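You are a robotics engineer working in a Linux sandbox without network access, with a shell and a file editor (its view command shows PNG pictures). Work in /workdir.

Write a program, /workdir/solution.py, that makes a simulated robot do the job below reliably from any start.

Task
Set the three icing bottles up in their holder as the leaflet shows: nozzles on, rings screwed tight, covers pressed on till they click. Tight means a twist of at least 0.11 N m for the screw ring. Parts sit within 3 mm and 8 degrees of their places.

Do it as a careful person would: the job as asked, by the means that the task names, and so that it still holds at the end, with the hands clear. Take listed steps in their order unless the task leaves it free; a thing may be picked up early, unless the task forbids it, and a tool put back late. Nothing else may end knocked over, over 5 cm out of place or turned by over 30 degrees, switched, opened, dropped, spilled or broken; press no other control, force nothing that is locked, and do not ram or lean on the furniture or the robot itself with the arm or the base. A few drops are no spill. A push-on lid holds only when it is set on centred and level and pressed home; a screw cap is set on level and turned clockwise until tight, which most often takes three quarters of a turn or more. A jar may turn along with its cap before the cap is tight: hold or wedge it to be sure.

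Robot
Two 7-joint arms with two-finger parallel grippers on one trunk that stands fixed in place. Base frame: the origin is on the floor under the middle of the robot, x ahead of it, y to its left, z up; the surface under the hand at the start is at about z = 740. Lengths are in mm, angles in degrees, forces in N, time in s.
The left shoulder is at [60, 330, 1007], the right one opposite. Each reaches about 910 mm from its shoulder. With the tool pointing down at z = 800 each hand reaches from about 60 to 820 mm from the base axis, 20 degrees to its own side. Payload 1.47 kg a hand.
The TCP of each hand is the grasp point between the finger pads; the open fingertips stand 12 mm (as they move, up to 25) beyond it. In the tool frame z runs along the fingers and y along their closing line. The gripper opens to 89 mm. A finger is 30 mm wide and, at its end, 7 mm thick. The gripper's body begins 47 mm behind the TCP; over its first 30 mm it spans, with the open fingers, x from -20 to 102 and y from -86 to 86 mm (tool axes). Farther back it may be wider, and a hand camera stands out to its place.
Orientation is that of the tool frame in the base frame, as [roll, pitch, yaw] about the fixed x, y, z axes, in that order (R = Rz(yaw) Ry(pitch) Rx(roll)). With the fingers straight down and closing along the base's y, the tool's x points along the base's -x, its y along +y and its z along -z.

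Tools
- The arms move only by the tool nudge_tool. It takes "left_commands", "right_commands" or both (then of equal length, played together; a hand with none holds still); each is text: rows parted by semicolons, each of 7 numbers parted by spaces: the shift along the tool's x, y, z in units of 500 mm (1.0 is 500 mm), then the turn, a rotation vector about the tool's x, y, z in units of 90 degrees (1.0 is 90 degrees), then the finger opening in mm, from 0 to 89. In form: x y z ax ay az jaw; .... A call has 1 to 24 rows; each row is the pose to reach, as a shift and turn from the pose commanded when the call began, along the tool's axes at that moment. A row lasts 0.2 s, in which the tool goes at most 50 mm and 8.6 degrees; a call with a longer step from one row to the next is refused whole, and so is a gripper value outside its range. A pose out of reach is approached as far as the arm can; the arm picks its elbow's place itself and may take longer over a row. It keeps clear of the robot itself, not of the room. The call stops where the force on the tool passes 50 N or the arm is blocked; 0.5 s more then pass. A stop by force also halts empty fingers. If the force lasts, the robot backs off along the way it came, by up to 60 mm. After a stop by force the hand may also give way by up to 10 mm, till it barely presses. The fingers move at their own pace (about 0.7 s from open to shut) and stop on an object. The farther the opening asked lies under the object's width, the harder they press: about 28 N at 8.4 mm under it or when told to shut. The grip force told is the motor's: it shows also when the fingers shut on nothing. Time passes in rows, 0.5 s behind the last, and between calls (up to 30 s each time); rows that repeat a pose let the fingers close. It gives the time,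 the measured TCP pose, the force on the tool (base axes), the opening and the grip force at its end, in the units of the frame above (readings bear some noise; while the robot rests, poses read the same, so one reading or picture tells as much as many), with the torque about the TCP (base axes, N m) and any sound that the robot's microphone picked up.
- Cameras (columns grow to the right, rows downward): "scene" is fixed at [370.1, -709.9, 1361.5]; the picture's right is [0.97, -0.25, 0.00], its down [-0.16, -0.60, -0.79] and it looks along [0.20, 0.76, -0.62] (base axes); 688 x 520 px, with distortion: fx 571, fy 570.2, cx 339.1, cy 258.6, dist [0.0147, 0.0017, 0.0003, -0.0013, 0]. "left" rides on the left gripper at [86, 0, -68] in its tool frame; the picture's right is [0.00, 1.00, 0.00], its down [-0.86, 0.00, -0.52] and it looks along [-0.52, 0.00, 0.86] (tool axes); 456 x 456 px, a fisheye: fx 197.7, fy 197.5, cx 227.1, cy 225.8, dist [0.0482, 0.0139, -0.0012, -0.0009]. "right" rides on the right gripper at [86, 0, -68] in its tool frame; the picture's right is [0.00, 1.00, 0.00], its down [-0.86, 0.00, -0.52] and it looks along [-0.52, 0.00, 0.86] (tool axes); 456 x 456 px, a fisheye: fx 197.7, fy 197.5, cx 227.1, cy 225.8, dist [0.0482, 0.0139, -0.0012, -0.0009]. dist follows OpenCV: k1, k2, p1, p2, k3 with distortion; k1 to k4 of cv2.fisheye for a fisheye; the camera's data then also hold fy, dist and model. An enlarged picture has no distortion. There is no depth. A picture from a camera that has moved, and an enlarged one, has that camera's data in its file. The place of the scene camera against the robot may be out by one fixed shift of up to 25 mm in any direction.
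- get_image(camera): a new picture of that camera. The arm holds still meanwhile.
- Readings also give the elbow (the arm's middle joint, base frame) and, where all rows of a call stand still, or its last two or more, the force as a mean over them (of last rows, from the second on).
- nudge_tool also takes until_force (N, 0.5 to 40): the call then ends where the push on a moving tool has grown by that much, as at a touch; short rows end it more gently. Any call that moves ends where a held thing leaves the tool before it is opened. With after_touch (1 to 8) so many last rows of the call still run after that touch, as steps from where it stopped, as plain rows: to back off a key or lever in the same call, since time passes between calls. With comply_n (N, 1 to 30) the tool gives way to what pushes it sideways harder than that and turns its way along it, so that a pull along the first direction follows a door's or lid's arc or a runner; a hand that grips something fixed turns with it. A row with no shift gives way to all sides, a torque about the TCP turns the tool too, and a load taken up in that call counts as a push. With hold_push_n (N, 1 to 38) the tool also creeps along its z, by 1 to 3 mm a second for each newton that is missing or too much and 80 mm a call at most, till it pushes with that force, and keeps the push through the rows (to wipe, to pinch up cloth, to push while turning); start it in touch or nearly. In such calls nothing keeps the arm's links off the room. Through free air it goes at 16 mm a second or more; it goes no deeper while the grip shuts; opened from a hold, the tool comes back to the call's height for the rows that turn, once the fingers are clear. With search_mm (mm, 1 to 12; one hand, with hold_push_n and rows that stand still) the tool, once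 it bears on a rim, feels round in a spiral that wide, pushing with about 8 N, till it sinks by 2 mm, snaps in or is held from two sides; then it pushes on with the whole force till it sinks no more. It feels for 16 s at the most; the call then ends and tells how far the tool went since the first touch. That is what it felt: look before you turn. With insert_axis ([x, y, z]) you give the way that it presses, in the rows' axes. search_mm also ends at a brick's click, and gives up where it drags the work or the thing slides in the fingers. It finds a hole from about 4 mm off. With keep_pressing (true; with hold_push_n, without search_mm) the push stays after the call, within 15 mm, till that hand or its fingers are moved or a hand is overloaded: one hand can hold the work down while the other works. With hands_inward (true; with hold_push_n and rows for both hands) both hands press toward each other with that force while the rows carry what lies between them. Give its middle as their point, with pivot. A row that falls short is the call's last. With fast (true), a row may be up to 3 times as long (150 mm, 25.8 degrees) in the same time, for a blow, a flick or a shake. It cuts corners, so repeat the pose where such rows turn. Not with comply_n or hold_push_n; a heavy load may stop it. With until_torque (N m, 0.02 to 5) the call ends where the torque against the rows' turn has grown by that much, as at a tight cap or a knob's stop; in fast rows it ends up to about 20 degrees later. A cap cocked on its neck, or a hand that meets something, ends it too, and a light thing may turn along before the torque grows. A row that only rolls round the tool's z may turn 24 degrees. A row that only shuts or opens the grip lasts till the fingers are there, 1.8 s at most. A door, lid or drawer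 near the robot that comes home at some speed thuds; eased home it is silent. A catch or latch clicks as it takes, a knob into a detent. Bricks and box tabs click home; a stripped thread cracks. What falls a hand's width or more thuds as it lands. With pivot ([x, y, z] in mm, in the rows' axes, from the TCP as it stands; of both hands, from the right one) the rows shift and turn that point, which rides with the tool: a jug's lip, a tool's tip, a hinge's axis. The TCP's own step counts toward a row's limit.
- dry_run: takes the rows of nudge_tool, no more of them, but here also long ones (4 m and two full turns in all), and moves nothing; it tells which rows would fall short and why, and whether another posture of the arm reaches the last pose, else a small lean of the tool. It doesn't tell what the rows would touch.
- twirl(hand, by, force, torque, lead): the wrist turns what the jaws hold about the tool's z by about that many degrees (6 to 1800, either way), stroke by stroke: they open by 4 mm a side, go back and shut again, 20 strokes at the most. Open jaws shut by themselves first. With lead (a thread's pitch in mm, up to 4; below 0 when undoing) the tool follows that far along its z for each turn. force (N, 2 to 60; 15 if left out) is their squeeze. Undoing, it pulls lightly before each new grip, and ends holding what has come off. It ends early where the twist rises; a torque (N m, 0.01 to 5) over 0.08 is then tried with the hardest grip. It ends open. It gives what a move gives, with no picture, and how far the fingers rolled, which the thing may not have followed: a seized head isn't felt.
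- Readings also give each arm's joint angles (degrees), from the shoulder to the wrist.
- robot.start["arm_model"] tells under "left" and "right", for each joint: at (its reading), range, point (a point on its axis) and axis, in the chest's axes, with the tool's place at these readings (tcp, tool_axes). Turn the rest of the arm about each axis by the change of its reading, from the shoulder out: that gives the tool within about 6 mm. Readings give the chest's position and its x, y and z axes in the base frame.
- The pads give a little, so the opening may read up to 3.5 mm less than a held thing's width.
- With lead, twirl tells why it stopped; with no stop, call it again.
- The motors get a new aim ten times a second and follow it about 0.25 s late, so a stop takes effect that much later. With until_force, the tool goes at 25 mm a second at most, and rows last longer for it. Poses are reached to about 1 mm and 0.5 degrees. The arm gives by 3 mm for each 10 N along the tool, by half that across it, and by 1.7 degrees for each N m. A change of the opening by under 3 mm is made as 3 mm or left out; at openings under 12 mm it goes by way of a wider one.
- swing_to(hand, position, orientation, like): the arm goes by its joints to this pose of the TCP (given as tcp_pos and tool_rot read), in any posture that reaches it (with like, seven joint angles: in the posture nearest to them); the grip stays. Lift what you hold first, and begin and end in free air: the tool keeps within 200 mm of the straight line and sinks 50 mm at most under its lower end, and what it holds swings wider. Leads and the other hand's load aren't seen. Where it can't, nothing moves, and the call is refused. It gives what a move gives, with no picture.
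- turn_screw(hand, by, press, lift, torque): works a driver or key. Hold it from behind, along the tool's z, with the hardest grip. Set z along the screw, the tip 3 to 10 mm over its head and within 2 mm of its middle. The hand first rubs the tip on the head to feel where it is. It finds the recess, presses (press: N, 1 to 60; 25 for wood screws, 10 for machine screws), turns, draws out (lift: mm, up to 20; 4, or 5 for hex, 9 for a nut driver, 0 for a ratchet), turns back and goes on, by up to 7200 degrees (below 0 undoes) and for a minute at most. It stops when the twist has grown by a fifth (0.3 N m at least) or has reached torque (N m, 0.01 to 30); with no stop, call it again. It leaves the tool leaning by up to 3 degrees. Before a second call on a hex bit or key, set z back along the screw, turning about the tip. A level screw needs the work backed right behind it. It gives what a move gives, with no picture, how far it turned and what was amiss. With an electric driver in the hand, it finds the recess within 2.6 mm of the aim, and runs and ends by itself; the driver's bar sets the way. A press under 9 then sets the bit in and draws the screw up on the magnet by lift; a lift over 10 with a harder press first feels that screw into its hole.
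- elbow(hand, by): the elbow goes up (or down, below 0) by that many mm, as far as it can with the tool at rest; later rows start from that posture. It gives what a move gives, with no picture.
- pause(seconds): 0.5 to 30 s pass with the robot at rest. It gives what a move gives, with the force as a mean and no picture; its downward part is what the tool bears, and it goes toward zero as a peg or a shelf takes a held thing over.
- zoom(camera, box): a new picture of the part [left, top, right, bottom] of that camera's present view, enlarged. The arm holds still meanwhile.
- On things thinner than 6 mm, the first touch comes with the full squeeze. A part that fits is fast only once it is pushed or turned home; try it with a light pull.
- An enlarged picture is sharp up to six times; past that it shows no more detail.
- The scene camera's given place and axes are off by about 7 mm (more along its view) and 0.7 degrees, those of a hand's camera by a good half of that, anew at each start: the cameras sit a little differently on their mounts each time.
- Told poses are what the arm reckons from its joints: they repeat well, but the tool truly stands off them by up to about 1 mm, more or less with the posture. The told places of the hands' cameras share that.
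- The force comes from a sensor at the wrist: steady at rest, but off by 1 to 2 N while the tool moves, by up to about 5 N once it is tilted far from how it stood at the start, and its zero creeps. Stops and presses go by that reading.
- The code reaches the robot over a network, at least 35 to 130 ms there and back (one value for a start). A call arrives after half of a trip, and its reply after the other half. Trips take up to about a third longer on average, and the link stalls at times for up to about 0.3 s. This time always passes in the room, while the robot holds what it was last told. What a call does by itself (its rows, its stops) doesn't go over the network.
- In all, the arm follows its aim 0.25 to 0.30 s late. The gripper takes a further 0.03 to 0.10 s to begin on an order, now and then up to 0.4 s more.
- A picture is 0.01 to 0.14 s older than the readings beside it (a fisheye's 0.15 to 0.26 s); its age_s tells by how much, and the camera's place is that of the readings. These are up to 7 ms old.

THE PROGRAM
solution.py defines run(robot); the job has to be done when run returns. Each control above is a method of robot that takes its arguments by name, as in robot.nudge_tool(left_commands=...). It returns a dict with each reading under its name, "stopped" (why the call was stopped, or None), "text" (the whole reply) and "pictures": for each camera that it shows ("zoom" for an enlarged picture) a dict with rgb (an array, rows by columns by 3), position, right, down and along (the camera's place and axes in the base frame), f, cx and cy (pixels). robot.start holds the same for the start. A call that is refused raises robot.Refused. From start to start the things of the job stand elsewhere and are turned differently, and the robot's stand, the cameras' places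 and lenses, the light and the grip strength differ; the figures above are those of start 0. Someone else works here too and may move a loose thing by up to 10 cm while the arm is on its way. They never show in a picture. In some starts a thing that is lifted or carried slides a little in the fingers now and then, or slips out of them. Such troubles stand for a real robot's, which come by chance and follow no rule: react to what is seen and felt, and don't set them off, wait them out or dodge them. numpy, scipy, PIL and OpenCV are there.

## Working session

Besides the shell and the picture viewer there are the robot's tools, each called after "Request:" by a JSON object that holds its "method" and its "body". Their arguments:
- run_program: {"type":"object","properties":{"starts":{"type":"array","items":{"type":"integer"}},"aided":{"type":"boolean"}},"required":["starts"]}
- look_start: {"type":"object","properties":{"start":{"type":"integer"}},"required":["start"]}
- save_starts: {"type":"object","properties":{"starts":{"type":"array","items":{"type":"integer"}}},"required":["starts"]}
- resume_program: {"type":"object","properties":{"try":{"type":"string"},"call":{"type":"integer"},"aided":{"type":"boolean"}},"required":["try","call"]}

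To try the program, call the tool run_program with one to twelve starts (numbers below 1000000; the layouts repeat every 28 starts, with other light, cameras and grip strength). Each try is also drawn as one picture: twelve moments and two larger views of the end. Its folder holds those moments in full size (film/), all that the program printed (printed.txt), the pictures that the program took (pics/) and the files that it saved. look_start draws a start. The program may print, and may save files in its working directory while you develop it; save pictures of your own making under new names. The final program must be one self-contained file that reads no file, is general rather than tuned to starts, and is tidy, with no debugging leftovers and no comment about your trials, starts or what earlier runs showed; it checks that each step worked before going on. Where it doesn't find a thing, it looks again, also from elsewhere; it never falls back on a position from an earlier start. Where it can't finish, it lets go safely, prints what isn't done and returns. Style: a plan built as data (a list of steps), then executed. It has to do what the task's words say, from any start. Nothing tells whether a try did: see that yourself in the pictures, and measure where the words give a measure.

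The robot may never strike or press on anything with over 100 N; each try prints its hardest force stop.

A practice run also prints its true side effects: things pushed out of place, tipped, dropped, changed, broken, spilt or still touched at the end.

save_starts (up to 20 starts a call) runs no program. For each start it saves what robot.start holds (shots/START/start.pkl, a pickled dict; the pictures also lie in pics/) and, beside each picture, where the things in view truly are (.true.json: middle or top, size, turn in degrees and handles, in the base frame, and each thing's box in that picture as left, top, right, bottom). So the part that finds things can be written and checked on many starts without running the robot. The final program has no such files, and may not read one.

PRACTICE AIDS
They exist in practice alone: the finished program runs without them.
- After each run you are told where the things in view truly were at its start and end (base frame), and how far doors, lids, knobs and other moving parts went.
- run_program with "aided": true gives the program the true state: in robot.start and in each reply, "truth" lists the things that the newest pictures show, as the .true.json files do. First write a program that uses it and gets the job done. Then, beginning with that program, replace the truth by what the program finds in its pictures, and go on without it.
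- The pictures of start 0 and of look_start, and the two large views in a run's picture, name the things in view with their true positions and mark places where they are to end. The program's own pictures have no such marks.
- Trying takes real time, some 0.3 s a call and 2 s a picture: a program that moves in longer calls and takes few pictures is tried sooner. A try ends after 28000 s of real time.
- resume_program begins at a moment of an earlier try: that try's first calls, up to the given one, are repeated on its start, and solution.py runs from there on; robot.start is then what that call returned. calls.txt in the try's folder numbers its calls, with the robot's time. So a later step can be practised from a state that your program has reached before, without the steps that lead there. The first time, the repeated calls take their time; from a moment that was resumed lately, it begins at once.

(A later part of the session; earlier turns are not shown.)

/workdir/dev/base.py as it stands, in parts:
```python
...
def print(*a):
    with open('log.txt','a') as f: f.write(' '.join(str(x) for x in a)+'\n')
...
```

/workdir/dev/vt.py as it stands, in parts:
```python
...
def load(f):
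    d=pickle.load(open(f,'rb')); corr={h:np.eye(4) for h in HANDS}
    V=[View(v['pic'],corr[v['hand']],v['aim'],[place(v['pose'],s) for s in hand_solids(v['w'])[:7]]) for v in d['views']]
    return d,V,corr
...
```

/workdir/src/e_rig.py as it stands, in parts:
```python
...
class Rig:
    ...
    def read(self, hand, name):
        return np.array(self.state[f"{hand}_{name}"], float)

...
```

```bash
cd /workdir && cat src/e_rig.py; cat dev/wrap.py dev/build.py
```

```text
# ---------------------------------------------------------------- the robot

MOST_ROWS = 24
GIVE = 0.62  # mm that the aim of a pressing arm goes on for each newton


class Rig:
    """The robot's controls, in terms of poses."""

    def __init__(self, robot):
        self.robot = robot
        self.state = dict(robot.start)
        self.reply = robot.start
        self.arms = {hand: Arm(hand, robot.start) for hand in HANDS}
        self.lenses = {hand: robot.start["pictures"][hand] for hand in HANDS}
        self.mounts = {hand: np.linalg.inv(self.pose(hand)) @ camera_pose(self.lenses[hand])
                       for hand in HANDS}
        self.corrections = {hand: np.eye(4) for hand in HANDS}
        self.jaws = {hand: OPEN for hand in HANDS}
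        self.unloaded = np.zeros((2, 3))
        self.heard = ""

    def call(self, control, **arguments):
        try:
            self.reply = getattr(self.robot, control)(**arguments)
        except self.robot.Refused as refusal:
            raise Trouble(f"{control} was refused: {refusal}") from None
        self.state.update(self.reply)
        self.heard += str(self.reply.get("heard", ""))
        return self.reply

    def read(self, hand, name):
        return np.array(self.state[f"{hand}_{name}"], float)

    def pose(self, hand):
        axes = Rotation.from_euler("xyz", self.read(hand, "tool_rot"), degrees=True).as_matrix()
        return pose_of(self.read(hand, "tcp_pos"), axes)

    def play(self, hand, poses, **options):
        """One call through these poses; gives the reason for a stop, if there was one."""
        back = np.linalg.inv(self.pose(hand))
        rows = []
        for pose in poses:
            step = back @ pose
            spin = Rotation.from_matrix(step[:3, :3]).as_rotvec(degrees=True)
            rows.append(" ".join(f"{v:.5f}" for v in (*step[:3, 3] / 500, *spin / 90, self.jaws[hand])))
        return self.call("nudge_tool", **{f"{hand}_commands": ";".join(rows)}, **options)["stopped"]

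    def move(self, hand, *goals, stride=45.0, **options):
        """Straight moves from goal to goal; gives the reason for a stop, if there was one."""
        poses = [self.pose(hand)]
        for goal in goals:
            start = poses[-1]
            shift, spin = goal[:3, 3] - start[:3, 3], rotvec_between(start, goal)
            count = int(max(length(shift) / stride, length(spin) / 7.5)) + 1
            poses += [shifted(turned(start, spin * share, start[:3, 3]), shift * share)
                      for share in np.arange(1, count + 1) / count]
        for first in range(1, len(poses), MOST_ROWS):
            stopped = self.play(hand, poses[first:first + MOST_ROWS], **options)
            if stopped:
                return stopped
        return None

    def spin(self, hand, angle, centre, **options):
        """Turns the tool clockwise, as seen from above, about the vertical through a point."""
        start = self.pose(hand)
        if tilt_of(start) > 175:
            angles = np.linspace(0, angle, int(abs(angle) / 23) + 2)[1:]
            return self.play(hand, [start @ turn(z=a) for a in angles], **options)
        angles = np.linspace(0, angle, int(abs(angle) / 7) + 2)[1:]
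        return self.move(hand, *(turned(start, -a * UP, centre) for a in angles), **options)

    def tare(self, hand):
        """Forces, torques and sounds count from here on."""
        self.heard = ""
        self.unloaded = self.read(hand, "ft_force"), self.read(hand, "wrist_torque")

    def force(self, hand):
        return self.read(hand, "ft_force") - self.unloaded[0]

    def twist(self, hand, centre):
        """The torque against a clockwise turn about the vertical through a point, in N m."""
        lever = (self.pose(hand)[:3, 3] - centre) / 1000
        return (self.read(hand, "wrist_torque") - self.unloaded[1] + np.cross(lever, self.force(hand)))[2]

    def bear(self, hand, push):
        """Presses straight down with this force. The arm gives sideways too, which is made up for."""
        start = self.pose(hand)
        for _ in range(8):
            force, sunk = self.force(hand), start[2, 3] - self.pose(hand)[2, 3]
            if abs(push - force[2]) < 2.5 or sunk > 7 or (not push and force[2] < 0):
                break
            deeper = np.clip(GIVE * (push - force[2]), -20, 10)
            self.play(hand, [shifted(start, (*0.12 * force[:2], -sunk - deeper))])

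    def grip(self, hand, opening):
        """Opens or shuts the fingers; gives their width."""
        self.jaws[hand] = float(np.clip(opening, 0, OPEN))
        self.play(hand, [self.pose(hand)])
        return float(self.read(hand, "grip_width"))

    def swing(self, hand, goal, joints=None):
        """Goes through free air to a pose, with the elbow up."""
        if joints is None:
            joints = self.arms[hand].inverse([goal])[0][0]
        angles = Rotation.from_matrix(goal[:3, :3]).as_euler("xyz", degrees=True)
        self.call("swing_to", hand=hand, position=goal[:3, 3].tolist(), orientation=angles.tolist(),
                  like=joints.tolist())

    def look(self, hand, point, radius):
        """An enlarged picture of what lies within the radius around a point."""
        lens, camera = self.lenses[hand], self.pose(hand) @ self.mounts[hand]
        ray = local(camera, point)
        middle = np.arctan2(length(ray[:2]), ray[2])
        middle *= 1 + sum(k * middle ** (2 * i + 2) for i, k in enumerate(lens["dist"]))
        centre = lens["f"] * middle * unit(ray[:2]) + (lens["cx"], lens["cy"])
        size = len(lens["rgb"])
        half = np.clip(lens["f"] * np.arctan(radius / length(ray)), size / 12, size / 4)
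        centre = np.clip(centre, half, size - half)
        box = [int(v) for v in (*centre - half, *centre + half)]
        picture = self.call("zoom", camera=hand, box=box)["pictures"]["zoom"]
        gripper = [place(self.pose(hand), solid) for solid in hand_solids(self.read(hand, "grip_width"))[:7]]
        return View(picture, self.corrections[hand], point, gripper)



# ======== dev only ========
import pickle as _pk, time as _tm, traceback as _tb
RESUME = __RESUME__
STOP_AT = __STOP__
_log = open("log.txt", "w", buffering=1)
_G = dict(n=0, t=0.0, depth=0, looks=0, job=None, truth=None, cmd={})
def _L(*a): print("  " * _G["depth"] + " ".join(str(x) for x in a), file=_log)
def _r(v, n=1): return np.round(np.asarray(v, float), n).tolist()
_ORDER = [("holder", "wooden"), ("bottle", "red"), ("round", "red"), ("bottle", "blue"), ("star", "blue"), ("bottle", "green"), ("grass", "green"),
          ("ring", "red"), ("cover", "red"), ("ring", "blue"), ("cover", "blue"), ("ring", "green"), ("cover", "green")]
def _true_near(part):
    key = {"holder": "holder", "bottle": "icing bottle", "ring": "screw ring", "cover": "nozzle cover"}.get(part.kind, part.kind + " nozzle")
    th = [t for t in (_G["truth"] or []) if key in t["name"]]
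    if not th or part.pose is None: return ""
    t = min(th, key=lambda t: length(np.array(t["centre"]) - part.middle))
    return f"err={_r(part.middle - t['centre'])} ttilt={t.get('tilt')}"
class _Robot:
    def __init__(s, robot): s._r = robot; s.start = robot.start; s.Refused = robot.Refused
    def __getattr__(s, name):
        def f(**k):
            try: r = getattr(s._r, name)(**k)
            except s.Refused as e:
                _L("REFUSED", name, e, k); raise
            _G["n"] += 1; _G["t"] = r.get("time", _G["t"])
            if "truth" in r: _G["truth"] = r["truth"]
            h = k.get("hand") or ("left" if "left_commands" in k else "right" if "right_commands" in k else None)
            if h:
                rows = k.get(h + "_commands", "")
                last = [float(v) for v in rows.split(";")[-1].split()] if rows else None
                opt = {a: b for a, b in k.items() if not a.endswith("commands") and a not in ("hand", "position", "orientation", "like", "insert_axis")}
                _L(f"#{_G['n']} {_G['t']:.1f} {name[:5]} {h[0]}", f"n={rows.count(';') + 1} d={_r(np.array(last[:3]) * 500)} a={_r(np.array(last[3:6]) * 90)} j={last[6]:.0f}" if rows else f"to={_r(k['position'])} like={[round(v) for v in k['like']]}", opt or "",
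                   "p=", r[h + "_tcp_pos"], r[h + "_tool_rot"], "F=", r[h + "_ft_force"], "T=", r[h + "_wrist_torque"], "w=", r[h + "_grip_width"], r[h + "_finger_force"], "q=", [round(v) for v in r[h + "_joint angles"]],
                   ("STOP " + r["stopped"][:90]) if r.get("stopped") else "", ("HEARD " + str(r["heard"])) if r.get("heard") else "")
                if "search_mm" in k: _L("TEXT", r["text"][:400].replace("\n", " | "), {a: b for a, b in r.items() if not a.startswith(("left_", "right_", "chest", "text", "truth", "pictures"))})
            return r
        return f
def _state(job):
    rig = job.rig
    return dict(parts=[(p.pose, p.mounted, p.fastened, p.missed_at) for p in job.planner.things], bounds=job.planner.bounds, corr=rig.corrections, jaws=rig.jaws,
                held=job.planner.things.index(job.held) if job.held else None, grip=job.grip, hand=job.hand, flags=(job.surveys, job.surveyed, job.inspected),
                state={k: v for k, v in rig.state.items() if k != "pictures"}, start=_G["start"], n=_G["n"], unloaded=rig.unloaded)
def _restore(job, d):
    for p, v in zip(job.planner.things, d["parts"]): p.pose, p.mounted, p.fastened, p.missed_at = v
    job.planner.bounds = d["bounds"]; job.rig.jaws = d["jaws"]; job.rig.state.update(d["state"]); job.rig.unloaded = d["unloaded"]
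    for h in HANDS: job.rig.corrections[h][:] = d["corr"][h]
    job.held = None if d["held"] is None else job.planner.things[d["held"]]; job.grip = d["grip"]; job.hand = d["hand"]
    job.surveys, job.surveyed, job.inspected = d["flags"]
class _Stop(BaseException): pass
def _trace(cls, name, after=None, save=False, quiet=False):
    old = getattr(cls, name)
    def f(self, *a, **k):
        if save and _G["depth"] == 0:
            _pk.dump(_state(self), open(f"state{_G['n']:04d}.pkl", "wb"))
            if STOP_AT and STOP_AT in f"{name} {a[0] if a else ''}": raise _Stop
        label = f"{name}({', '.join(str(x) for x in a if isinstance(x, (Part, int, float)))})"
        if not quiet: _L(("== " if _G["depth"] == 0 else "") + label, f"[call {_G['n']}, t={_G['t']:.0f}]" if _G["depth"] == 0 else "")
        before = a[0].pose if a and isinstance(a[0], Part) else self.held.pose if getattr(self, "held", None) else None
        _G["depth"] += 1
        try: out = old(self, *a, **k)
        except Trouble as e:
            _L("TROUBLE in", label, e); raise
        finally: _G["depth"] -= 1
        if after: _L("->", label, after(self, a, out, before))
        return out
    setattr(cls, name, f)
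_support = support
def support(*a):
    v = _support(*a); _G["like"] = round(float(v), 2); return v
_look = Rig.look
def _look2(self, hand, point, radius):
    v = _look(self, hand, point, radius); _G["looks"] += 1; _G["view"] = v
    pic = dict(self.reply["pictures"]["zoom"]); pic["rgb"] = cv2.imencode(".png", pic["rgb"])[1]
    _pk.dump(dict(pic=pic, hand=hand, aim=point, pose=self.pose(hand), w=self.read(hand, "grip_width"), job=_state(_G["job"]), truth=_G["truth"]), open(f"view{_G['n']:04d}.pkl", "wb"))
    _L(f"#{_G['n']} look {hand[0]} r={radius:.0f} px={v.pixel:.2f} age={pic.get('age_s')}")
    return v
Rig.look = _look2
for _n in ("mount", "screw", "press", "inspect", "recover"): _trace(Job, _n, save=True)
_trace(Job, "survey", save=True, after=lambda s, a, o, b: "".join(f"\n      {p} {None if p.pose is None else (_r(p.middle), round(tilt_of(p.pose)))} m={p.mounted} {_true_near(p)}" for p in s.planner.things))
_trace(Job, "take", after=lambda s, a, o, b: f"{_true_near(a[0])} tilt={tilt_of(a[0].pose):.1f} corr={_r(s.rig.corrections[s.hand][:3, 3])}")
_trace(Planner, "low_way", quiet=True, after=lambda s, a, o, b: o and [round(p[2, 3]) for p in o[::3]])
_trace(Planner, "arm_clear", quiet=True, after=lambda s, a, o, b: o)
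for _n in ("insert", "lay_down", "feel_in", "release", "park", "carry"): _trace(Job, _n)
_trace(Job, "reach", after=lambda s, a, o, b: f"high by {o:.1f}")
_trace(Job, "lower", after=lambda s, a, o, b: f"gap {o:.1f}", quiet=True)
_trace(Job, "clicks", after=lambda s, a, o, b: o, quiet=True)
_trace(Job, "refind", quiet=True, after=lambda s, a, o, b: f"like={_G['like']} moved={_r(a[0].pose[:3, 3] - b[:3, 3])} {_true_near(a[0])}")
_trace(Job, "sits", quiet=True, after=lambda s, a, o, b: f"{o} like={_G['like']} off={_r(a[0].pose[:3, 3] - s.seat(a[0])[:3, 3])} {_true_near(a[0])}")
_trace(Job, "refit_held", quiet=True, after=lambda s, a, o, b: f"sup={support(s.held.shape, s.held.pose, [a[0]]):.2f} moved={_r(s.held.pose[:3, 3] - b[:3, 3])} tool={_r((s.held.middle - place(b, s.held.shape.middle)) @ s.tool[:3, :3])} turn={_r(rotvec_between(b, s.held.pose) @ s.tool[:3, :3])} {_true_near(s.held)}")
_trace(Rig, "twist", quiet=True, after=lambda s, a, o, b: f"{o:.3f}")
_trace(Planner, "route", quiet=True, after=lambda s, a, o, b: f"{o[0].hand} cost={o[0].cost:.0f} lean={180 - tilt_of(o[0].pose):.0f} direct={o[1] is a[1]}")
_trace(Planner, "sweep", quiet=True, after=lambda s, a, o, b: f"{o[0].hand} cost={o[0].cost:.0f} lean={180 - tilt_of(o[0].pose):.0f} angle={o[1]}")
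_init = Job.__init__
def _init2(self, robot):
    _G["job"] = self
    if RESUME:
        d = _pk.load(open(RESUME, "rb")); now = robot.start; robot.start = _G["start"] = d["start"]; _G["n"] = d["n"]
        _init(self, robot); _restore(self, d); self.rig.state.update({k: v for k, v in now.items() if k != "pictures"})
    else:
        st = dict(robot.start); st["pictures"] = {h: {**st["pictures"][h], "rgb": [0] * len(st["pictures"][h]["rgb"])} for h in HANDS}; _G["start"] = st
        _init(self, robot)
Job.__init__ = _init2
_run = run
def run(robot):
    t = _tm.time()
    try: _run(_Robot(robot))
    except _Stop: _L("stopped as asked")
    except Exception: _L(_tb.format_exc()); raise
    finally: _L(f"END calls={_G['n']} sim={_G['t']:.0f} real={_tm.time() - t:.0f}")
"""build.py [final] [resume=PATH] [stop=TEXT] [extra=FILE]"""
import sys,glob
a=dict((x.split('=',1)+[True])[:2] for x in sys.argv[1:])
s=''.join(open(f).read() for f in sorted(glob.glob('/workdir/src/[a-z]_*.py')))
if 'final' not in a:
    if 'extra' in a: s+='\n\n'+open(a['extra']).read()
    s+=open('/workdir/dev/wrap.py').read().replace('__RESUME__',repr(a.get('resume'))).replace('__STOP__',repr(a.get('stop')))
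open('/workdir/solution.py','w').write(s); compile(s,'s','exec'); print(len(s.splitlines()),'lines')
```

```bash
cd /workdir && cat src/f_job.py
```

```text
# ---------------------------------------------------------------- the job

TINTS = {"round": "silver", "star": "gold", "grass": "black"}
# Heights over a bottle's base: where a part comes to rest, where it ends when it is fastened, and
# where it hovers, clear of what it goes onto.
SEATS = {"bottle": 0.0, "ring": 85.0, "cover": 98.0, **dict.fromkeys(TINTS, 92.0)}
HOMES = {"ring": 77.5, "cover": 97.0}
HOVERS = {"bottle": 35.0, "ring": 137.0, "cover": 137.0, **dict.fromkeys(TINTS, 111.0)}
# For the survey: the x, heading and lean of the hand, and the x that it looks at.
STATIONS = [(420, -160, 0, 440), (670, -160, 0, 700), (660, 0, 10, 730), (470, 0, 0, 440)]
# For screwing: the hold, the push that keeps the bottle from turning, the longest stroke, the whole
# turn allowed, and the torque that ends the stage. Tight is 0.11 N m.
SCREWING = [(HOLDS["ring"], 15, 320, 2200, 0.06), (COLLAR, 30, 40, 400, 0.15)]
MOST_TORQUE = 0.25
PITCH = 2.0
HEADROOM = 55.0
RECOGNISED = 0.27


class Job:
    """What is known of the things, and the actions on them. One hand works while the other waits."""

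    def __init__(self, robot):
        self.rig = Rig(robot)
        self.holder = Part("holder", "wooden", None)
        self.stacks = {colour: [Part(kind, colour, TINTS.get(kind, colour))
                                for kind in ("bottle", NOZZLE_OF[colour], "ring", "cover")] for colour in COLOURS}
        self.parts = {(part.kind, part.colour): part for stack in self.stacks.values() for part in stack}
        self.planner = Planner(self.rig.arms, [self.holder, *self.parts.values()])
        self.hand = self.held = self.grip = None
        self.surveys, self.surveyed, self.inspected = 0, False, False

    @property
    def tool(self):
        return self.rig.pose(self.hand)

    @property
    def joints(self):
        return self.rig.read(self.hand, "joint angles")

    def seat(self, part, heights=None):
        if part.kind == "bottle":
            return pose_of(place(self.holder.pose, Holder.holes[part.colour]))
        heights = heights or (HOMES if part.fastened else SEATS)
        return pose_of(self.stacks[part.colour][0].pose[:3, 3] + heights[part.kind] * UP)

    # ---- moving about

    def go(self, *goals, **options):
        stopped = self.rig.move(self.hand, *goals, **options)
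        self.check_hold()
        if stopped and "until_force" not in options:
            raise Trouble(f"the arm was stopped: {stopped}")

    def check_hold(self):
        """Keeps track of the part in the hand, and notices when it is gone."""
        part = self.held
        if part:
            part.pose = self.tool @ np.linalg.inv(self.grip)
            if abs(self.rig.read(self.hand, "grip_width") / HOLDS[part.kind].width - 1) > 0.22:
                self.held = part.pose = None
                raise Trouble(f"the {part} is not in the fingers as it should be")

    def overhead(self, pose, joints, headroom):
        """A stance over the pose, or a little nearer, with the arm and its load above all things."""
        arm, hang = self.rig.arms[self.hand], 0.0
        if self.held:
            hang = pose[2, 3] - place(pose @ np.linalg.inv(self.grip), self.held.shape.rims[0])[:, 2].min()
        lift = self.planner.lifts(self.hand, pose[None], joints[None], hang, self.held)[0] + headroom
        inward = unit((arm.shoulder - pose[:3, 3]) * (1, 1, 0))
        poses = [shifted(pose, max(lift, 0) * UP + pull * inward) for pull in range(0, 101, 25)]
        postures, reached = arm.inverse(poses, np.tile(joints, (len(poses), 1)))
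        return Stance(self.hand, poses[reached.argmax()], postures[reached.argmax()])

    def rise(self):
        way = [self.overhead(self.tool, self.joints, headroom).pose for headroom in (0, HEADROOM)]
        if way[1][2, 3] > self.tool[2, 3] + 3:
            self.go(*way)

    def park(self):
        self.rise()
        goal = park_pose(self.rig.arms[self.hand])
        if length(goal[:3, 3] - self.tool[:3, 3]) > 10:
            self.rig.swing(self.hand, goal)

    def engage(self, hand):
        if hand != self.hand:
            self.hand = HANDS[hand == "left"]
            self.park()
            self.hand = hand

    def travel(self, stance):
        """Brings the hand high over the stance; gives the pose from which it goes straight down."""
        self.engage(stance.hand)
        self.rise()
        via = self.overhead(stance.pose, stance.joints, HEADROOM)
        self.rig.swing(self.hand, via.pose, via.joints)
        self.check_hold()
        if length(self.tool[:3, 3] - via.pose[:3, 3]) > 8:
            raise Trouble("the arm did not arrive")
        return self.overhead(stance.pose, stance.joints, 0).pose

    def carry(self, goal, height):
        """Carries the held part to this height over the goal."""
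        stance = self.planner.putting(self.hand, self.held, self.grip, goal)
        if not np.isfinite(stance.cost):
            raise Trouble(f"the {self.held} can't be put down from this grip")
        hover = replace(stance, pose=shifted(stance.pose, height * UP))
        way = self.planner.low_way(Stance(self.hand, self.tool, self.joints), hover, self.held)
        if way:
            self.go(way[0])
            self.go(*way[1:])
        if way and self.planner.arm_clear(self.hand, stance.pose, self.joints, self.held):
            self.go(hover.pose)
        else:
            self.go(self.travel(stance), hover.pose)

    # ---- looking

    def look(self, thing, margin=20):
        return self.rig.look(self.hand, thing.middle, thing.shape.size + margin)

    def survey(self):
        """Looks over the whole table with both hands, from other places each time."""
        jitter = place(turn(z=137 * self.surveys), (30 * min(self.surveys, 1), 0, 0))
        self.surveys += 1
        views = []
        for hand in HANDS if self.hand != "right" else HANDS[::-1]:
            self.engage(hand)
            self.rise()
            side = self.rig.arms[hand].side
            for x, heading, lean, aim in STATIONS:
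                self.rig.swing(hand, tool_pose(jitter + (x, 10 + 200 * side, 1030), heading * side, lean))
                views += [self.rig.look(hand, np.array([aim, 10 + y * side, TABLE + 10]), 175) for y in (80, 320)]
        if self.holder.pose is None:
            self.calibrate(views)
        self.locate_holder(views)
        for stack in self.stacks.values():
            self.locate_stack(stack, views)
        self.locate_loose(views)
        self.planner.note_bounds()
        self.surveyed = True

    def calibrate(self, views):
        """Finds how the cameras sit on their mounts, from the things that are easiest to see."""
        self.holder.pose = find_holder(self.holder, views, slack=3)[1]
        marks = [part for part in self.parts.values() if part.kind in ("bottle", "ring") and not part.mounted]
        marks = [self.holder, *find_all(marks, views, [self.holder], 0.15, slack=3)]
        fit(marks, ON_TABLE, views, (14, 10, 5, 2, 1, 0.5), camera_play=3)

    def locate_holder(self, views):
        mounted = [part for part in self.parts.values() if part.mounted]
        self.holder.pose = max(find_holder(self.holder, views, mounted),
                               scan(self.holder.shape, [self.holder.pose], shift_table(6, 1), views, mounted),
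                               key=lambda found: found[0])[1]
        fit([self.holder], ON_TABLE, views, (2, 1, 0.5), mounted)
        if likeness(self.holder, views, mounted) < RECOGNISED:
            self.holder.pose = None
            raise Trouble("the holder was not found")
        for part in mounted:
            part.pose = self.seat(part)

    def locate_stack(self, stack, views):
        """Settles which parts are on a bottle: the next may have dropped on, the last may be gone."""
        count = sum(part.mounted for part in stack)
        for part in [part for part in stack[count:count + 1] if part.pose is None] + stack[:count][::-1]:
            if self.sits(part, views):
                part.mounted = True
                return
            part.pose, part.mounted, part.fastened = None, False, False

    def locate_loose(self, views):
        """Keeps the parts that lie where they did, and searches the table for the others."""
        for part in self.parts.values():
            if part.pose is not None and not part.mounted:
                others = self.planner.standing(part)
                fit([part], ON_TABLE, views, (3, 2, 1, 0.5), others)
                if likeness(part, views, others) < 0.33:
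                    part.pose = None
        for upset, least in ((False, 0.3), (True, 0.15)) if self.surveys == 1 else ((True, 0.15),):
            lost = [part for part in self.parts.values() if part.pose is None]
            find_all(lost, views, self.planner.standing(), least, upset)

    def sits(self, part, views):
        """Whether the pictures show the part in its seat."""
        others, seat = self.planner.standing(part), self.seat(part)
        heights = np.arange(-8, 1) if part.kind == "ring" and not part.fastened else [0]
        part.pose = scan(part.shape, [shifted(seat, z * UP) for z in heights], shift_table(3, 0.5), views, others)[1]
        fit([part], freedom((1, 1, 0.05), (0, 0, 0)), views, (1, 0.5), others)
        if part.mounted:
            return support(part.shape, part.pose, views, others) > RECOGNISED
        return likeness(part, views, others) > 0.36

    def refind(self, thing, view, allowed=7):
        """Corrects the pose of a thing, which should be about where it was."""
        others = self.planner.standing(thing)
        angles = (-16, -8, 0, 8, 16) if 20 < tilt_of(thing.pose) < 160 else (0,)
        poses = [turned(thing.pose, angle * UP, thing.middle) for angle in angles]
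        trial = replace(thing, pose=scan(thing.shape, poses, shift_table(allowed + 7, 1), [view], others)[1])
        fit([trial], ON_TABLE, [view], (2, 1, 0.5, 0.3), others)
        if support(trial.shape, trial.pose, [view], others) < RECOGNISED or length(trial.middle - thing.middle) > allowed:
            thing.missed_at.append(thing.middle)
            raise Trouble(f"the {thing} is not where it was")
        thing.pose = trial.pose

    def refit_held(self, view):
        """Finds how the part sits in the fingers, where it may have slid or turned."""
        part, (x, y, z) = self.held, self.tool[:3, :3].T
        poses = [turned(part.pose, angle * y, self.tool[:3, 3]) for angle in range(-30, 31, 5)]
        slid = replace(part, pose=scan(part.shape, poses, shift_table(16, 1, x, z), [view])[1])
        for trial in (part, slid):
            fit([trial], freedom((2, 0.5, 2), (1, 2, 1), self.tool[:3, :3]), [view], (3, 2, 1, 0.5, 0.3, 0.3))
        scores = [support(part.shape, trial.pose, [view]) for trial in (part, slid)]
        if max(scores) < 0.2:
            raise Trouble(f"the {part} can't be made out in the fingers")
        if scores[1] > scores[0] + 0.04:
            part.pose = slid.pose
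        self.grip = np.linalg.inv(part.pose) @ self.tool

    def glance(self, thing):
        """From high above, makes sure that a thing and its neighbours are still where they were."""
        view = self.rig.look(self.hand, thing.middle, 150)
        for other in self.planner.standing():
            if other.tint and not other.mounted and self.in_sight(other, view):
                self.refind(other, view)

    def in_sight(self, thing, view):
        """Whether most of the thing is in the view and not hidden."""
        seen = view.sample(view.clear, thing.points) > 0.5
        for other in self.planner.standing(thing):
            seen &= ~hidden(other.shape, other.pose, thing.points, view.eye) | (thing.mounted and not other.tint)
        return seen.mean() > 0.7

    # ---- handling

    def reach(self, part, stance, hold):
        """Brings the open fingers round the part, following it as the pictures show it. Gives how much
        too high they have stopped."""
        offset = np.linalg.inv(part.pose) @ stance.pose
        clear = self.travel(stance)
        if not part.mounted:
            self.glance(part)
        stack = [other for other in self.stacks[part.colour] if other.mounted] if part.mounted else [part]
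        tips = place(stance.pose, [(x, 0, fingertip(hold.opening)) for x in (-15, 15)])
        height = max(other.points[:, 2].max() for other in stack) + 12 - tips[:, 2].min()
        self.rig.jaws[self.hand] = hold.opening
        self.go(clear, shifted(part.pose @ offset, height * UP))
        self.refind(part, self.look(part))
        goal = part.pose @ offset
        self.go(shifted(goal, height * UP))
        self.rig.tare(self.hand)
        self.go(goal, stride=4.8, until_force=6)
        return self.tool[2, 3] - goal[2, 3]

    def take(self, part, stance):
        """Grips the part. Midway between the pads and still on the table, it shows up what is left of
        the camera's error."""
        if self.reach(part, stance, HOLDS[part.kind]) > 3:
            raise Trouble(f"the fingers met something over the {part}")
        self.rig.grip(self.hand, 0)
        across = self.tool[:3, 1]
        self.held = part
        self.grip = np.linalg.inv(shifted(part.pose, -local(self.tool, part.middle)[1] * across)) @ self.tool
        self.check_hold()
        axes = np.column_stack([np.cross(across, UP), across, UP])
        fit([part], freedom((3, 0.1, 0.2), (0.3, 0.3, 3), axes), [self.look(part)], (3, 2, 1, 0.5, 0.3), camera_play=1)
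        self.grip = np.linalg.inv(part.pose) @ self.tool

    def lower(self, goal, height):
        """Lines the held part up over the goal and lowers it till it touches; gives how high it is then."""
        now, wanted, origin = self.held.pose[:3, 2], goal[:3, 2], self.held.pose[:3, 3]
        rotvec = unit(np.cross(now, wanted)) * angle_between(now, wanted)
        tool = shifted(turned(self.tool, rotvec, origin), goal[:3, 3] - origin)
        self.go(shifted(tool, height * UP))
        self.rig.tare(self.hand)
        self.go(shifted(tool, -4 * UP), stride=2.4, until_force=4)
        return self.held.pose[2, 3] - goal[2, 3]

    def release(self):
        self.rig.bear(self.hand, 0)
        opening, self.held = HOLDS[self.held.kind].opening, None
        self.rig.grip(self.hand, opening)
        self.rise()

    def lay_down(self, goal):
        part = self.held
        self.carry(goal, 20)
        self.refit_held(self.look(part))
        self.lower(goal, 20)
        self.release()
        part.pose = goal
        view = self.look(part, 60)
        if self.in_sight(part, view):
            self.refind(part, view, 14)

    def insert(self):
        """Puts the held part into its seat, and makes sure that it is there."""
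        part = self.held
        bottle, _, ring, _ = self.stacks[part.colour]
        base = {"bottle": self.holder, "cover": ring}.get(part.kind, bottle)
        height = HOVERS[part.kind] - SEATS[part.kind]
        self.carry(self.seat(part), height)
        for _ in range(3):
            view = self.rig.look(self.hand, part.pose[:3, 3] - 5 * UP, 70)
            self.refit_held(view)
            self.refind(base, view)
            if base is ring:
                bottle.pose[:2, 3] = ring.pose[:2, 3]
            gap = self.lower(self.seat(part), height)
            if gap > 3:
                self.feel_in()
                gap = part.pose[2, 3] - self.seat(part)[2, 3]
            if abs(gap) <= 3:
                break
            self.rig.bear(self.hand, 0)
            self.go(shifted(self.tool, (height - gap) * UP))
        else:
            raise Trouble(f"the {part} does not go into its seat")
        part.fastened = part.kind == "cover" and self.clicks(22)
        part.mounted = True
        self.release()
        part.pose = self.seat(part)
        view = self.look(part, 40)
        if self.in_sight(part, view) and not self.sits(part, [view]):
            raise Trouble(f"the {part} is not seen in its seat")

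    def feel_in(self):
        """Lets the hand search for the opening that the held part has just missed."""
        down = -self.tool[2, :3]
        self.rig.play(self.hand, [self.tool] * 2, hold_push_n=8, search_mm=4, insert_axis=down.tolist())
        self.check_hold()

    def clicks(self, push):
        """Presses down with this force; tells whether a click was heard since the hand came down."""
        self.rig.bear(self.hand, push)
        return any(word in self.rig.heard for word in ("snap", "click"))

    def stroke(self, ring, hold, push, angle):
        """Grips the ring, turns it under a push and lets go; gives the torque at the end."""
        if abs(self.rig.grip(self.hand, 0) - hold.width) > 3:
            raise Trouble(f"the {ring} is not in the fingers as it should be")
        self.rig.bear(self.hand, push)
        stopped = self.rig.spin(self.hand, angle, ring.middle, until_torque=MOST_TORQUE)
        torque = self.rig.twist(self.hand, ring.middle)
        self.rig.bear(self.hand, 0)
        self.rig.grip(self.hand, hold.opening)
        if stopped and "torque" not in stopped:
            raise Trouble(f"the arm was stopped: {stopped}")
        return MOST_TORQUE if stopped else torque

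    # ---- the actions of the plan

    def mount(self, part):
        """Brings a part to its seat, or first to a place from which it can be brought there."""
        if part.pose is None:
            raise Trouble(f"the {part} was not found")
        seat = self.seat(part)
        stance, goal = self.planner.route(part, seat)
        self.take(part, stance)
        if goal is seat:
            self.insert()
        else:
            self.lay_down(goal)

    def screw(self, ring):
        """Turns the ring down by its body, then tightens it by its collar."""
        home = self.seat(ring, HOMES)[2, 3]
        for hold, push, longest, allowed, wanted in SCREWING:
            stance, angle = self.planner.sweep(ring, hold)
            angle = min(angle, longest)
            self.reach(ring, stance, hold)
            start = self.tool
            for _ in range(int(allowed / angle) + 1):
                if self.stroke(ring, hold, push, angle) > wanted:
                    break
                sinking = min(PITCH * angle / 360, ring.pose[2, 3] - home)
                ring.pose, start = (shifted(pose, -sinking * UP) for pose in (ring.pose, start))
                self.rig.spin(self.hand, -angle, ring.middle)
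                self.go(start)
            else:
                raise Trouble(f"the {ring} does not get tight")
            ring.pose[2, 3] = home
            self.rise()
        ring.fastened = True

    def press(self, cover):
        """Presses a cover home with the tips of the shut fingers."""
        self.reach(cover, self.planner.sweep(cover, COVER_TOP)[0], COVER_TOP)
        cover.fastened = self.clicks(36)
        self.rig.bear(self.hand, 0)
        self.rise()
        if not cover.fastened:
            raise Trouble(f"the {cover} does not click")

    def inspect(self, _):
        self.survey()
        self.inspected = all(part.mounted for part in self.parts.values())

    def recover(self):
        """Frees the hand after trouble: what it holds goes back onto the table."""
        self.surveyed = False
        part = self.held
        if part:
            self.rig.bear(self.hand, 0)
            goals = (goal for spot in self.planner.free_spots(part, 6)
                     for goal in self.planner.stopovers(part, spot, part.shape.rests))
            for goal in goals:
                if np.isfinite(self.planner.putting(self.hand, part, self.grip, goal).cost):
                    return self.lay_down(goal)
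        elif self.rig.jaws[self.hand] == 0:
            self.rig.grip(self.hand, self.rig.read(self.hand, "grip_width") + 14)


# ---------------------------------------------------------------- the plan

@dataclass(frozen=True)
class Step:
    """An action of the job on a part, and the state that it brings about."""

    action: str
    result: str
    kind: str = None
    colour: str = None

    def __str__(self):
        return " ".join(filter(None, (self.action, self.colour, self.kind)))


PLAN = [
    *(Step("mount", "mounted", "bottle", colour) for colour in COLOURS),
    *(Step("mount", "mounted", NOZZLE_OF[colour], colour) for colour in COLOURS),
    *(Step(action, result, "ring", colour) for colour in COLOURS
      for action, result in (("mount", "mounted"), ("screw", "fastened"))),
    *(Step(action, result, "cover", colour) for colour in COLOURS
      for action, result in (("mount", "mounted"), ("press", "fastened"))),
    Step("inspect", "inspected"),
]
ATTEMPTS = 5


def run(robot):
    job, attempts = Job(robot), Counter()

    def subject(step):
        return job.parts.get((step.kind, step.colour), job)

    def left_to_do():
        return [step for step in PLAN if not getattr(subject(step), step.result)]

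    while left_to_do() and attempts[left_to_do()[0]] < ATTEMPTS:
        step = left_to_do()[0]
        try:
            if job.surveyed:
                attempts[step] += 1
                getattr(job, step.action)(subject(step))
            else:
                job.survey()
        except Trouble as trouble:
            print(f"{step}: {trouble}")
            attempts[step] += not job.surveyed
            try:
                job.recover()
            except Trouble as again:
                print(f"while recovering: {again}")
    job.park()
    print("Not done: " + ", ".join(map(str, left_to_do())) if left_to_do() else "All done.")
```

```bash
cd /workdir && python3 dev/build.py && cat > dev/lint.py <<'EOF'
import ast, builtins, symtable, glob, re, collections
s=''.join(open(f).read() for f in sorted(glob.glob('/workdir/src/[a-z]_*.py')))
top=symtable.symtable(s,'s','exec'); g={x.get_name() for x in top.get_symbols() if x.is_assigned() or x.is_imported() or x.is_namespace()}|set(dir(builtins))
def walk(t):
    for x in t.get_symbols():
        if x.is_global() and x.is_referenced() and x.get_name() not in g: print('undefined',x.get_name(),'in',t.get_name())
        if t.get_type()=='function' and x.is_local() and not x.is_referenced() and not x.get_name().startswith(('_','.')) and x.get_name()!='self':
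            def free(c): return any(y.get_name()==x.get_name() for y in c.get_symbols()) or any(free(d) for d in c.get_children())
            if not any(free(c) for c in t.get_children()): print('unused local',x.get_name(),'in',t.get_name())
    for c in t.get_children(): walk(c)
walk(top)
words=collections.Counter(re.findall(r'\w+',s)); tree=ast.parse(s)
for n in ast.walk(tree):
    if isinstance(n,(ast.FunctionDef,ast.ClassDef)) and words[n.name]<2 and not n.name.startswith('__'): print('unused def',n.name)
for x in g-set(dir(builtins)):
    if words[x]<2: print('unused global',x)
defs={n.name for n in ast.walk(tree) if isinstance(n,ast.FunctionDef)}|{n.attr for n in ast.walk(tree) if isinstance(n,ast.Attribute) and isinstance(n.ctx,ast.Store)}|{n.id for n in ast.walk(tree) if isinstance(n,ast.Name) and isinstance(n.ctx,ast.Store)}
for n in ast.walk(tree):
    if isinstance(n,ast.Attribute) and ast.unparse(n.value) in('self','self.rig','self.planner','job','part','self.held','ring','thing') and n.attr not in defs: print('attr?',ast.unparse(n),n.lineno)
for i,l in enumerate(s.splitlines()):
    if len(l)>120: print('long',i+1,len(l))
EOF
python3 dev/lint.py; cat dev/vt.py; nproc; ls runs | tail -8
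```

```text
1626 lines
unused local eye in painted
unused local wall in painted
unused local eye in edges
unused local hue in tints
unused local pose in genexpr
unused local spot in sightings
unused local views in find_all
unused local upset in find_all
unused local slack in find_all
unused local without in standing
unused local tools in links
unused local points in links
unused local upright in sweep
unused local lift in overhead
unused local inward in overhead
unused local aim in survey
unused local seat in sits
unused local y in refit_held
unused def run
unused global run
long 1251 122
"""offline helpers"""
import sys,pickle,json,glob,time,numpy as np,cv2,types
from PIL import Image
S=types.ModuleType('S'); sys.modules['S']=S
exec(compile(''.join(open(f).read() for f in sorted(glob.glob('/workdir/src/[a-z]_*.py'))),'sol','exec'),S.__dict__)
from S import *
NAMES=[('holder','wooden'),('bottle','red'),('round','red'),('bottle','blue'),('star','blue'),('bottle','green'),('grass','green'),('ring','red'),('cover','red'),('ring','blue'),('cover','blue'),('ring','green'),('cover','green')]
TINT={'round':'silver','star':'gold','grass':'black'}
def true_parts(things):
    th=[t for t in things if any(k in t['name'] for k in ('bottle','nozzle','screw ring'))]; assert len(th)==13,len(th)
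    out=[]
    for (k,c),t in zip(NAMES,th):
        p=Part(k,c,TINT.get(k,c)); ce=np.array(t['centre'])
        if k=='holder': p.pose=pose_of((ce[0],ce[1],740))@turn(z=t['yaw'])
        else:
            T=turn(z=t['yaw'])@turn(y=t['tilt']); p.pose=shifted(T,ce-place(T,p.shape.middle))
            if t['tilt']==0 and ce[2]<793: p.pose[2,3]=740
            if k=='cover' and t['tilt']>80: p.pose=resting_pose(p.shape,p.shape.rests[0],ce,t['yaw'])
        out.append(p)
    return out
def load(f):
    d=pickle.load(open(f,'rb')); corr={h:np.eye(4) for h in HANDS}
    V=[View(v['pic'],corr[v['hand']],v['aim'],[place(v['pose'],s) for s in hand_solids(v['w'])[:7]]) for v in d['views']]
    return d,V,corr
def overlay(view,parts,sc=2,crop=None):
    im=cv2.resize((255*(view.rgb/255.)**.8).astype(np.uint8),None,fx=sc,fy=sc,interpolation=cv2.INTER_CUBIC)
    cs,_=cv2.findContours(cv2.resize((view.clear<.5).astype(np.uint8),None,fx=sc,fy=sc,interpolation=0),cv2.RETR_LIST,cv2.CHAIN_APPROX_NONE); cv2.drawContours(im,cs,-1,(0,255,255),1)
    for p in parts:
        L=outline(p.shape,p.pose,view,[o for o in parts if o is not p])
        for u in view.project(L.points): cv2.circle(im,tuple(int(round(((v+.5)*sc-.5)*16)) for v in u),16,(255,0,255),-1,cv2.LINE_AA,4)
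    return im
def sheet(ims,cols,name='/tmp/m.png'):
    h=max(i.shape[0] for i in ims); w=max(i.shape[1] for i in ims); W=np.zeros((h*((len(ims)+cols-1)//cols),w*cols,3),np.uint8)
    for k,i in enumerate(ims): W[h*(k//cols):h*(k//cols)+i.shape[0],w*(k%cols):w*(k%cols)+i.shape[1]]=i
    Image.fromarray(W).save(name)
def cshow(corr): return ' '.join(f"{h[0]}:{np.round(c[:3,3],1)}{np.round(Rotation.from_matrix(c[:3,:3]).as_rotvec(degrees=True),2)}" for h,c in corr.items())
np.set_printoptions(suppress=True,linewidth=200)
def lview(run,n):
    """(view, job-like) for a logged look"""
    d=pickle.load(open(glob.glob(f'/workdir/runs/{run}*/view{n:04d}.pkl')[0],'rb')); st=d['job']
    pic=dict(d['pic']); pic['rgb']=cv2.imdecode(pic['rgb'],1)
    v=View(pic,st['corr'][d['hand']],d['aim'],[place(d['pose'],s) for s in hand_solids(d['w'])[:7]])
    return v,ljob(st),d
def ljob(st):
    if isinstance(st,str): st=pickle.load(open(glob.glob('/workdir/runs/'+st)[0],'rb'))
    job=Job(types.SimpleNamespace(start=st['start']))
    for p,x in zip(job.planner.things,st['parts']): p.pose,p.mounted,p.fastened,p.missed_at=x
    job.planner.bounds=st['bounds']; job.rig.jaws=st['jaws']; job.rig.state.update(st['state'])
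    for h in HANDS: job.rig.corrections[h][:]=st['corr'][h]
    job.held=None if st['held'] is None else job.planner.things[st['held']]; job.grip=st['grip']; job.hand=st['hand']
    job.surveys,job.surveyed,job.inspected=st['flags']
    return job
2
014_start47
014_start49
014_start54
015_start0
016_start0
016_start1
016_start2
016_start3
```

```bash
cd /workdir && for r in 0 1 2 3; do ls runs/016_start$r/state*; grep -E "^==" runs/016_start$r/log.txt | head -14; done 2>&1 | sed 's#runs/016_start./##' | tr '\n' ' ' | cut -c1-3500; python3 - <<'EOF'
import pickle,glob
f=sorted(glob.glob('/workdir/runs/016_start1/state*'))[7]
d=pickle.load(open(f,'rb')); print(f,d.keys(), d['parts'][1], d.get('flags'))
EOF
```

```text
state0000.pkl state0026.pkl state0042.pkl state0051.pkl state0052.pkl state0077.pkl state0096.pkl state0112.pkl state0129.pkl state0146.pkl state0163.pkl state0180.pkl state0240.pkl state0266.pkl state0291.pkl state0293.pkl state0318.pkl state0343.pkl state0368.pkl state0370.pkl == survey() [call 0, t=0] == mount(red bottle) [call 26, t=29] == mount(blue bottle) [call 42, t=82] == recover() [call 51, t=100] == survey() [call 52, t=101] == mount(blue bottle) [call 77, t=129] == mount(green bottle) [call 96, t=191] == mount(round nozzle) [call 112, t=218] == mount(star nozzle) [call 129, t=243] == mount(grass nozzle) [call 146, t=268] == mount(red ring) [call 163, t=294] == screw(red ring) [call 180, t=324] == recover() [call 240, t=419] == survey() [call 240, t=419] state0000.pkl state0026.pkl state0042.pkl state0058.pkl state0075.pkl state0091.pkl state0108.pkl state0124.pkl state0140.pkl state0197.pkl state0223.pkl state0225.pkl state0250.pkl state0275.pkl state0300.pkl state0325.pkl state0350.pkl == survey() [call 0, t=0] == mount(red bottle) [call 26, t=30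] == mount(blue bottle) [call 42, t=86] == mount(green bottle) [call 58, t=114] == mount(round nozzle) [call 75, t=141] == mount(star nozzle) [call 91, t=164] == mount(grass nozzle) [call 108, t=192] == mount(red ring) [call 124, t=214] == screw(red ring) [call 140, t=241] == recover() [call 197, t=334] == survey() [call 197, t=334] == mount(red bottle) [call 223, t=366] == recover() [call 225, t=390] == survey() [call 225, t=390] state0000.pkl state0026.pkl state0043.pkl state0059.pkl state0075.pkl state0091.pkl state0107.pkl state0123.pkl state0140.pkl state0198.pkl state0224.pkl state0227.pkl state0252.pkl state0255.pkl state0280.pkl state0285.pkl state0311.pkl state0319.pkl state0327.pkl state0352.pkl state0354.pkl state0379.pkl state0386.pkl == survey() [call 0, t=0] == mount(red bottle) [call 26, t=28] == mount(blue bottle) [call 43, t=83] == mount(green bottle) [call 59, t=105] == mount(round nozzle) [call 75, t=128] == mount(star nozzle) [call 91, t=148] == mount(grass nozzle) [call 107, t=170] == mount(red ring) [call 123, t=189] == screw(red ring) [call 140, t=219] == recover() [call 198, t=309] == survey() [call 198, t=309] == mount(red bottle) [call 224, t=342] == recover() [call 227, t=368] == survey() [call 227, t=368] state0000.pkl state0026.pkl state0043.pkl state0060.pkl state0076.pkl state0093.pkl state0097.pkl state0123.pkl state0140.pkl state0158.pkl state0175.pkl state0232.pkl state0258.pkl state0283.pkl state0286.pkl state0311.pkl state0336.pkl state0361.pkl state0368.pkl state0369.pkl state0395.pkl == survey() [call 0, t=0] == mount(red bottle) [call 26, t=30] == mount(blue bottle) [call 43, t=88] == mount(green bottle) [call 60, t=119] == mount(round nozzle) [call 76, t=144] == mount(star nozzle) [call 93, t=170] == recover() [call 97, t=174] == survey()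 [call 97, t=174] == mount(star nozzle) [call 123, t=206] == mount(grass nozzle) [call 140, t=249] == mount(red ring) [call 158, t=274] == screw(red ring) [call 175, t=304] == recover() [call 232, t=398] == survey() [call 232, t=398] 
/workdir/runs/016_start1/state0124.pkl dict_keys(['parts', 'bounds', 'corr', 'jaws', 'held', 'grip', 'hand', 'flags', 'state', 'start', 'n', 'unloaded']) (array([[ 1.00000000e+00,  8.86385337e-15,  0.00000000e+00,
         6.50918257e+02],
       [-8.86385337e-15,  1.00000000e+00,  0.00000000e+00,
        -6.58178125e-01],
       [ 0.00000000e+00,  0.00000000e+00,  1.00000000e+00,
         7.46216876e+02],
       [ 0.00000000e+00,  0.00000000e+00,  0.00000000e+00,
         1.00000000e+00]]), True, False, []) (1, True, False)
```

```bash
cd /workdir && python3 dev/build.py resume=/workdir/runs/016_start1/state0140.pkl
```

```text
1626 lines
```

Request:
{"method": "resume_program", "body": {"try": "016_start1", "call": 140, "aided": true}}

```text
start 1: the program ran to its end; ended at 838 s after 382 calls; force stops 0; side effects: none; picture: runs/017_start1/film.png
truly, at the start (base frame, mm): bottle holder middle [648.0, -85.0, 755.0], turned -90.0 degrees; icing bottle middle [353.0, 107.0, 791.0], turned 120.0 degrees; round nozzle middle [471.0, 150.0, 758.0], turned -74.0 degrees; icing bottle middle [566.0, 88.0, 791.0], turned 111.0 degrees; star nozzle middle [775.0, -10.0, 759.0], turned 76.0 degrees; icing bottle middle [764.0, 117.0, 791.0], turned 53.0 degrees; grass nozzle middle [661.0, -310.0, 756.0], turned 64.0 degrees; screw ring middle [521.0, -125.0, 753.0], turned -102.0 degrees; nozzle cover middle [466.0, -279.0, 756.0], turned 154.0 degrees; screw ring middle [496.0, -210.0, 753.0], turned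 84.0 degrees; nozzle cover middle [479.0, 60.0, 756.0], turned -154.0 degrees; screw ring middle [768.0, -69.0, 753.0], turned -102.0 degrees; nozzle cover middle [558.0, -232.0, 756.0], turned 69.0 degrees; stitch wheel middle [568.0, -428.0, 763.0], turned -90.0 degrees; wavy wheel middle [658.0, -428.0, 763.0], turned -90.0 degrees; edge wheel middle [568.0, -512.0, 763.0], turned -90.0 degrees
truly, at the end (base frame, mm): bottle holder middle [648.0, -84.0, 755.0], turned -90.0 degrees; icing bottle middle [648.0, 1.0, 797.0], turned -143.0 degrees; round nozzle middle [648.0, 1.0, 856.0], turned 156.0 degrees; icing bottle middle [649.0, -85.0, 797.0], turned 91.0 degrees; star nozzle middle [649.0, -85.0, 857.0], turned -47.0 degrees; icing bottle middle [649.0, -169.0, 797.0], turned -127.0 degrees; grass nozzle middle [649.0, -170.0, 854.0], turned -130.0 degrees; screw ring middle [648.0, 1.0, 836.0], turned 25.0 degrees; nozzle cover middle [648.0, 1.0, 864.0], turned 151.0 degrees; screw ring middle [649.0, -85.0, 836.0], turned 78.0 degrees; nozzle cover middle [649.0, -85.0, 864.0], turned -142.0 degrees; screw ring middle [649.0, -169.0, 836.0], turned 146.0 degrees; nozzle cover middle [649.0, -169.0, 864.0], turned 171.0 degrees; edge wheel middle [568.0, -512.0, 763.0], turned -90.0 degrees; stitch wheel middle [568.0, -428.0, 763.0], turned -90.0 degrees; folded blue t-shirt middle [588.0, 371.0, 771.0], turned -89.0 degrees
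mount green ring: the green ring is not where it was
All done.
```

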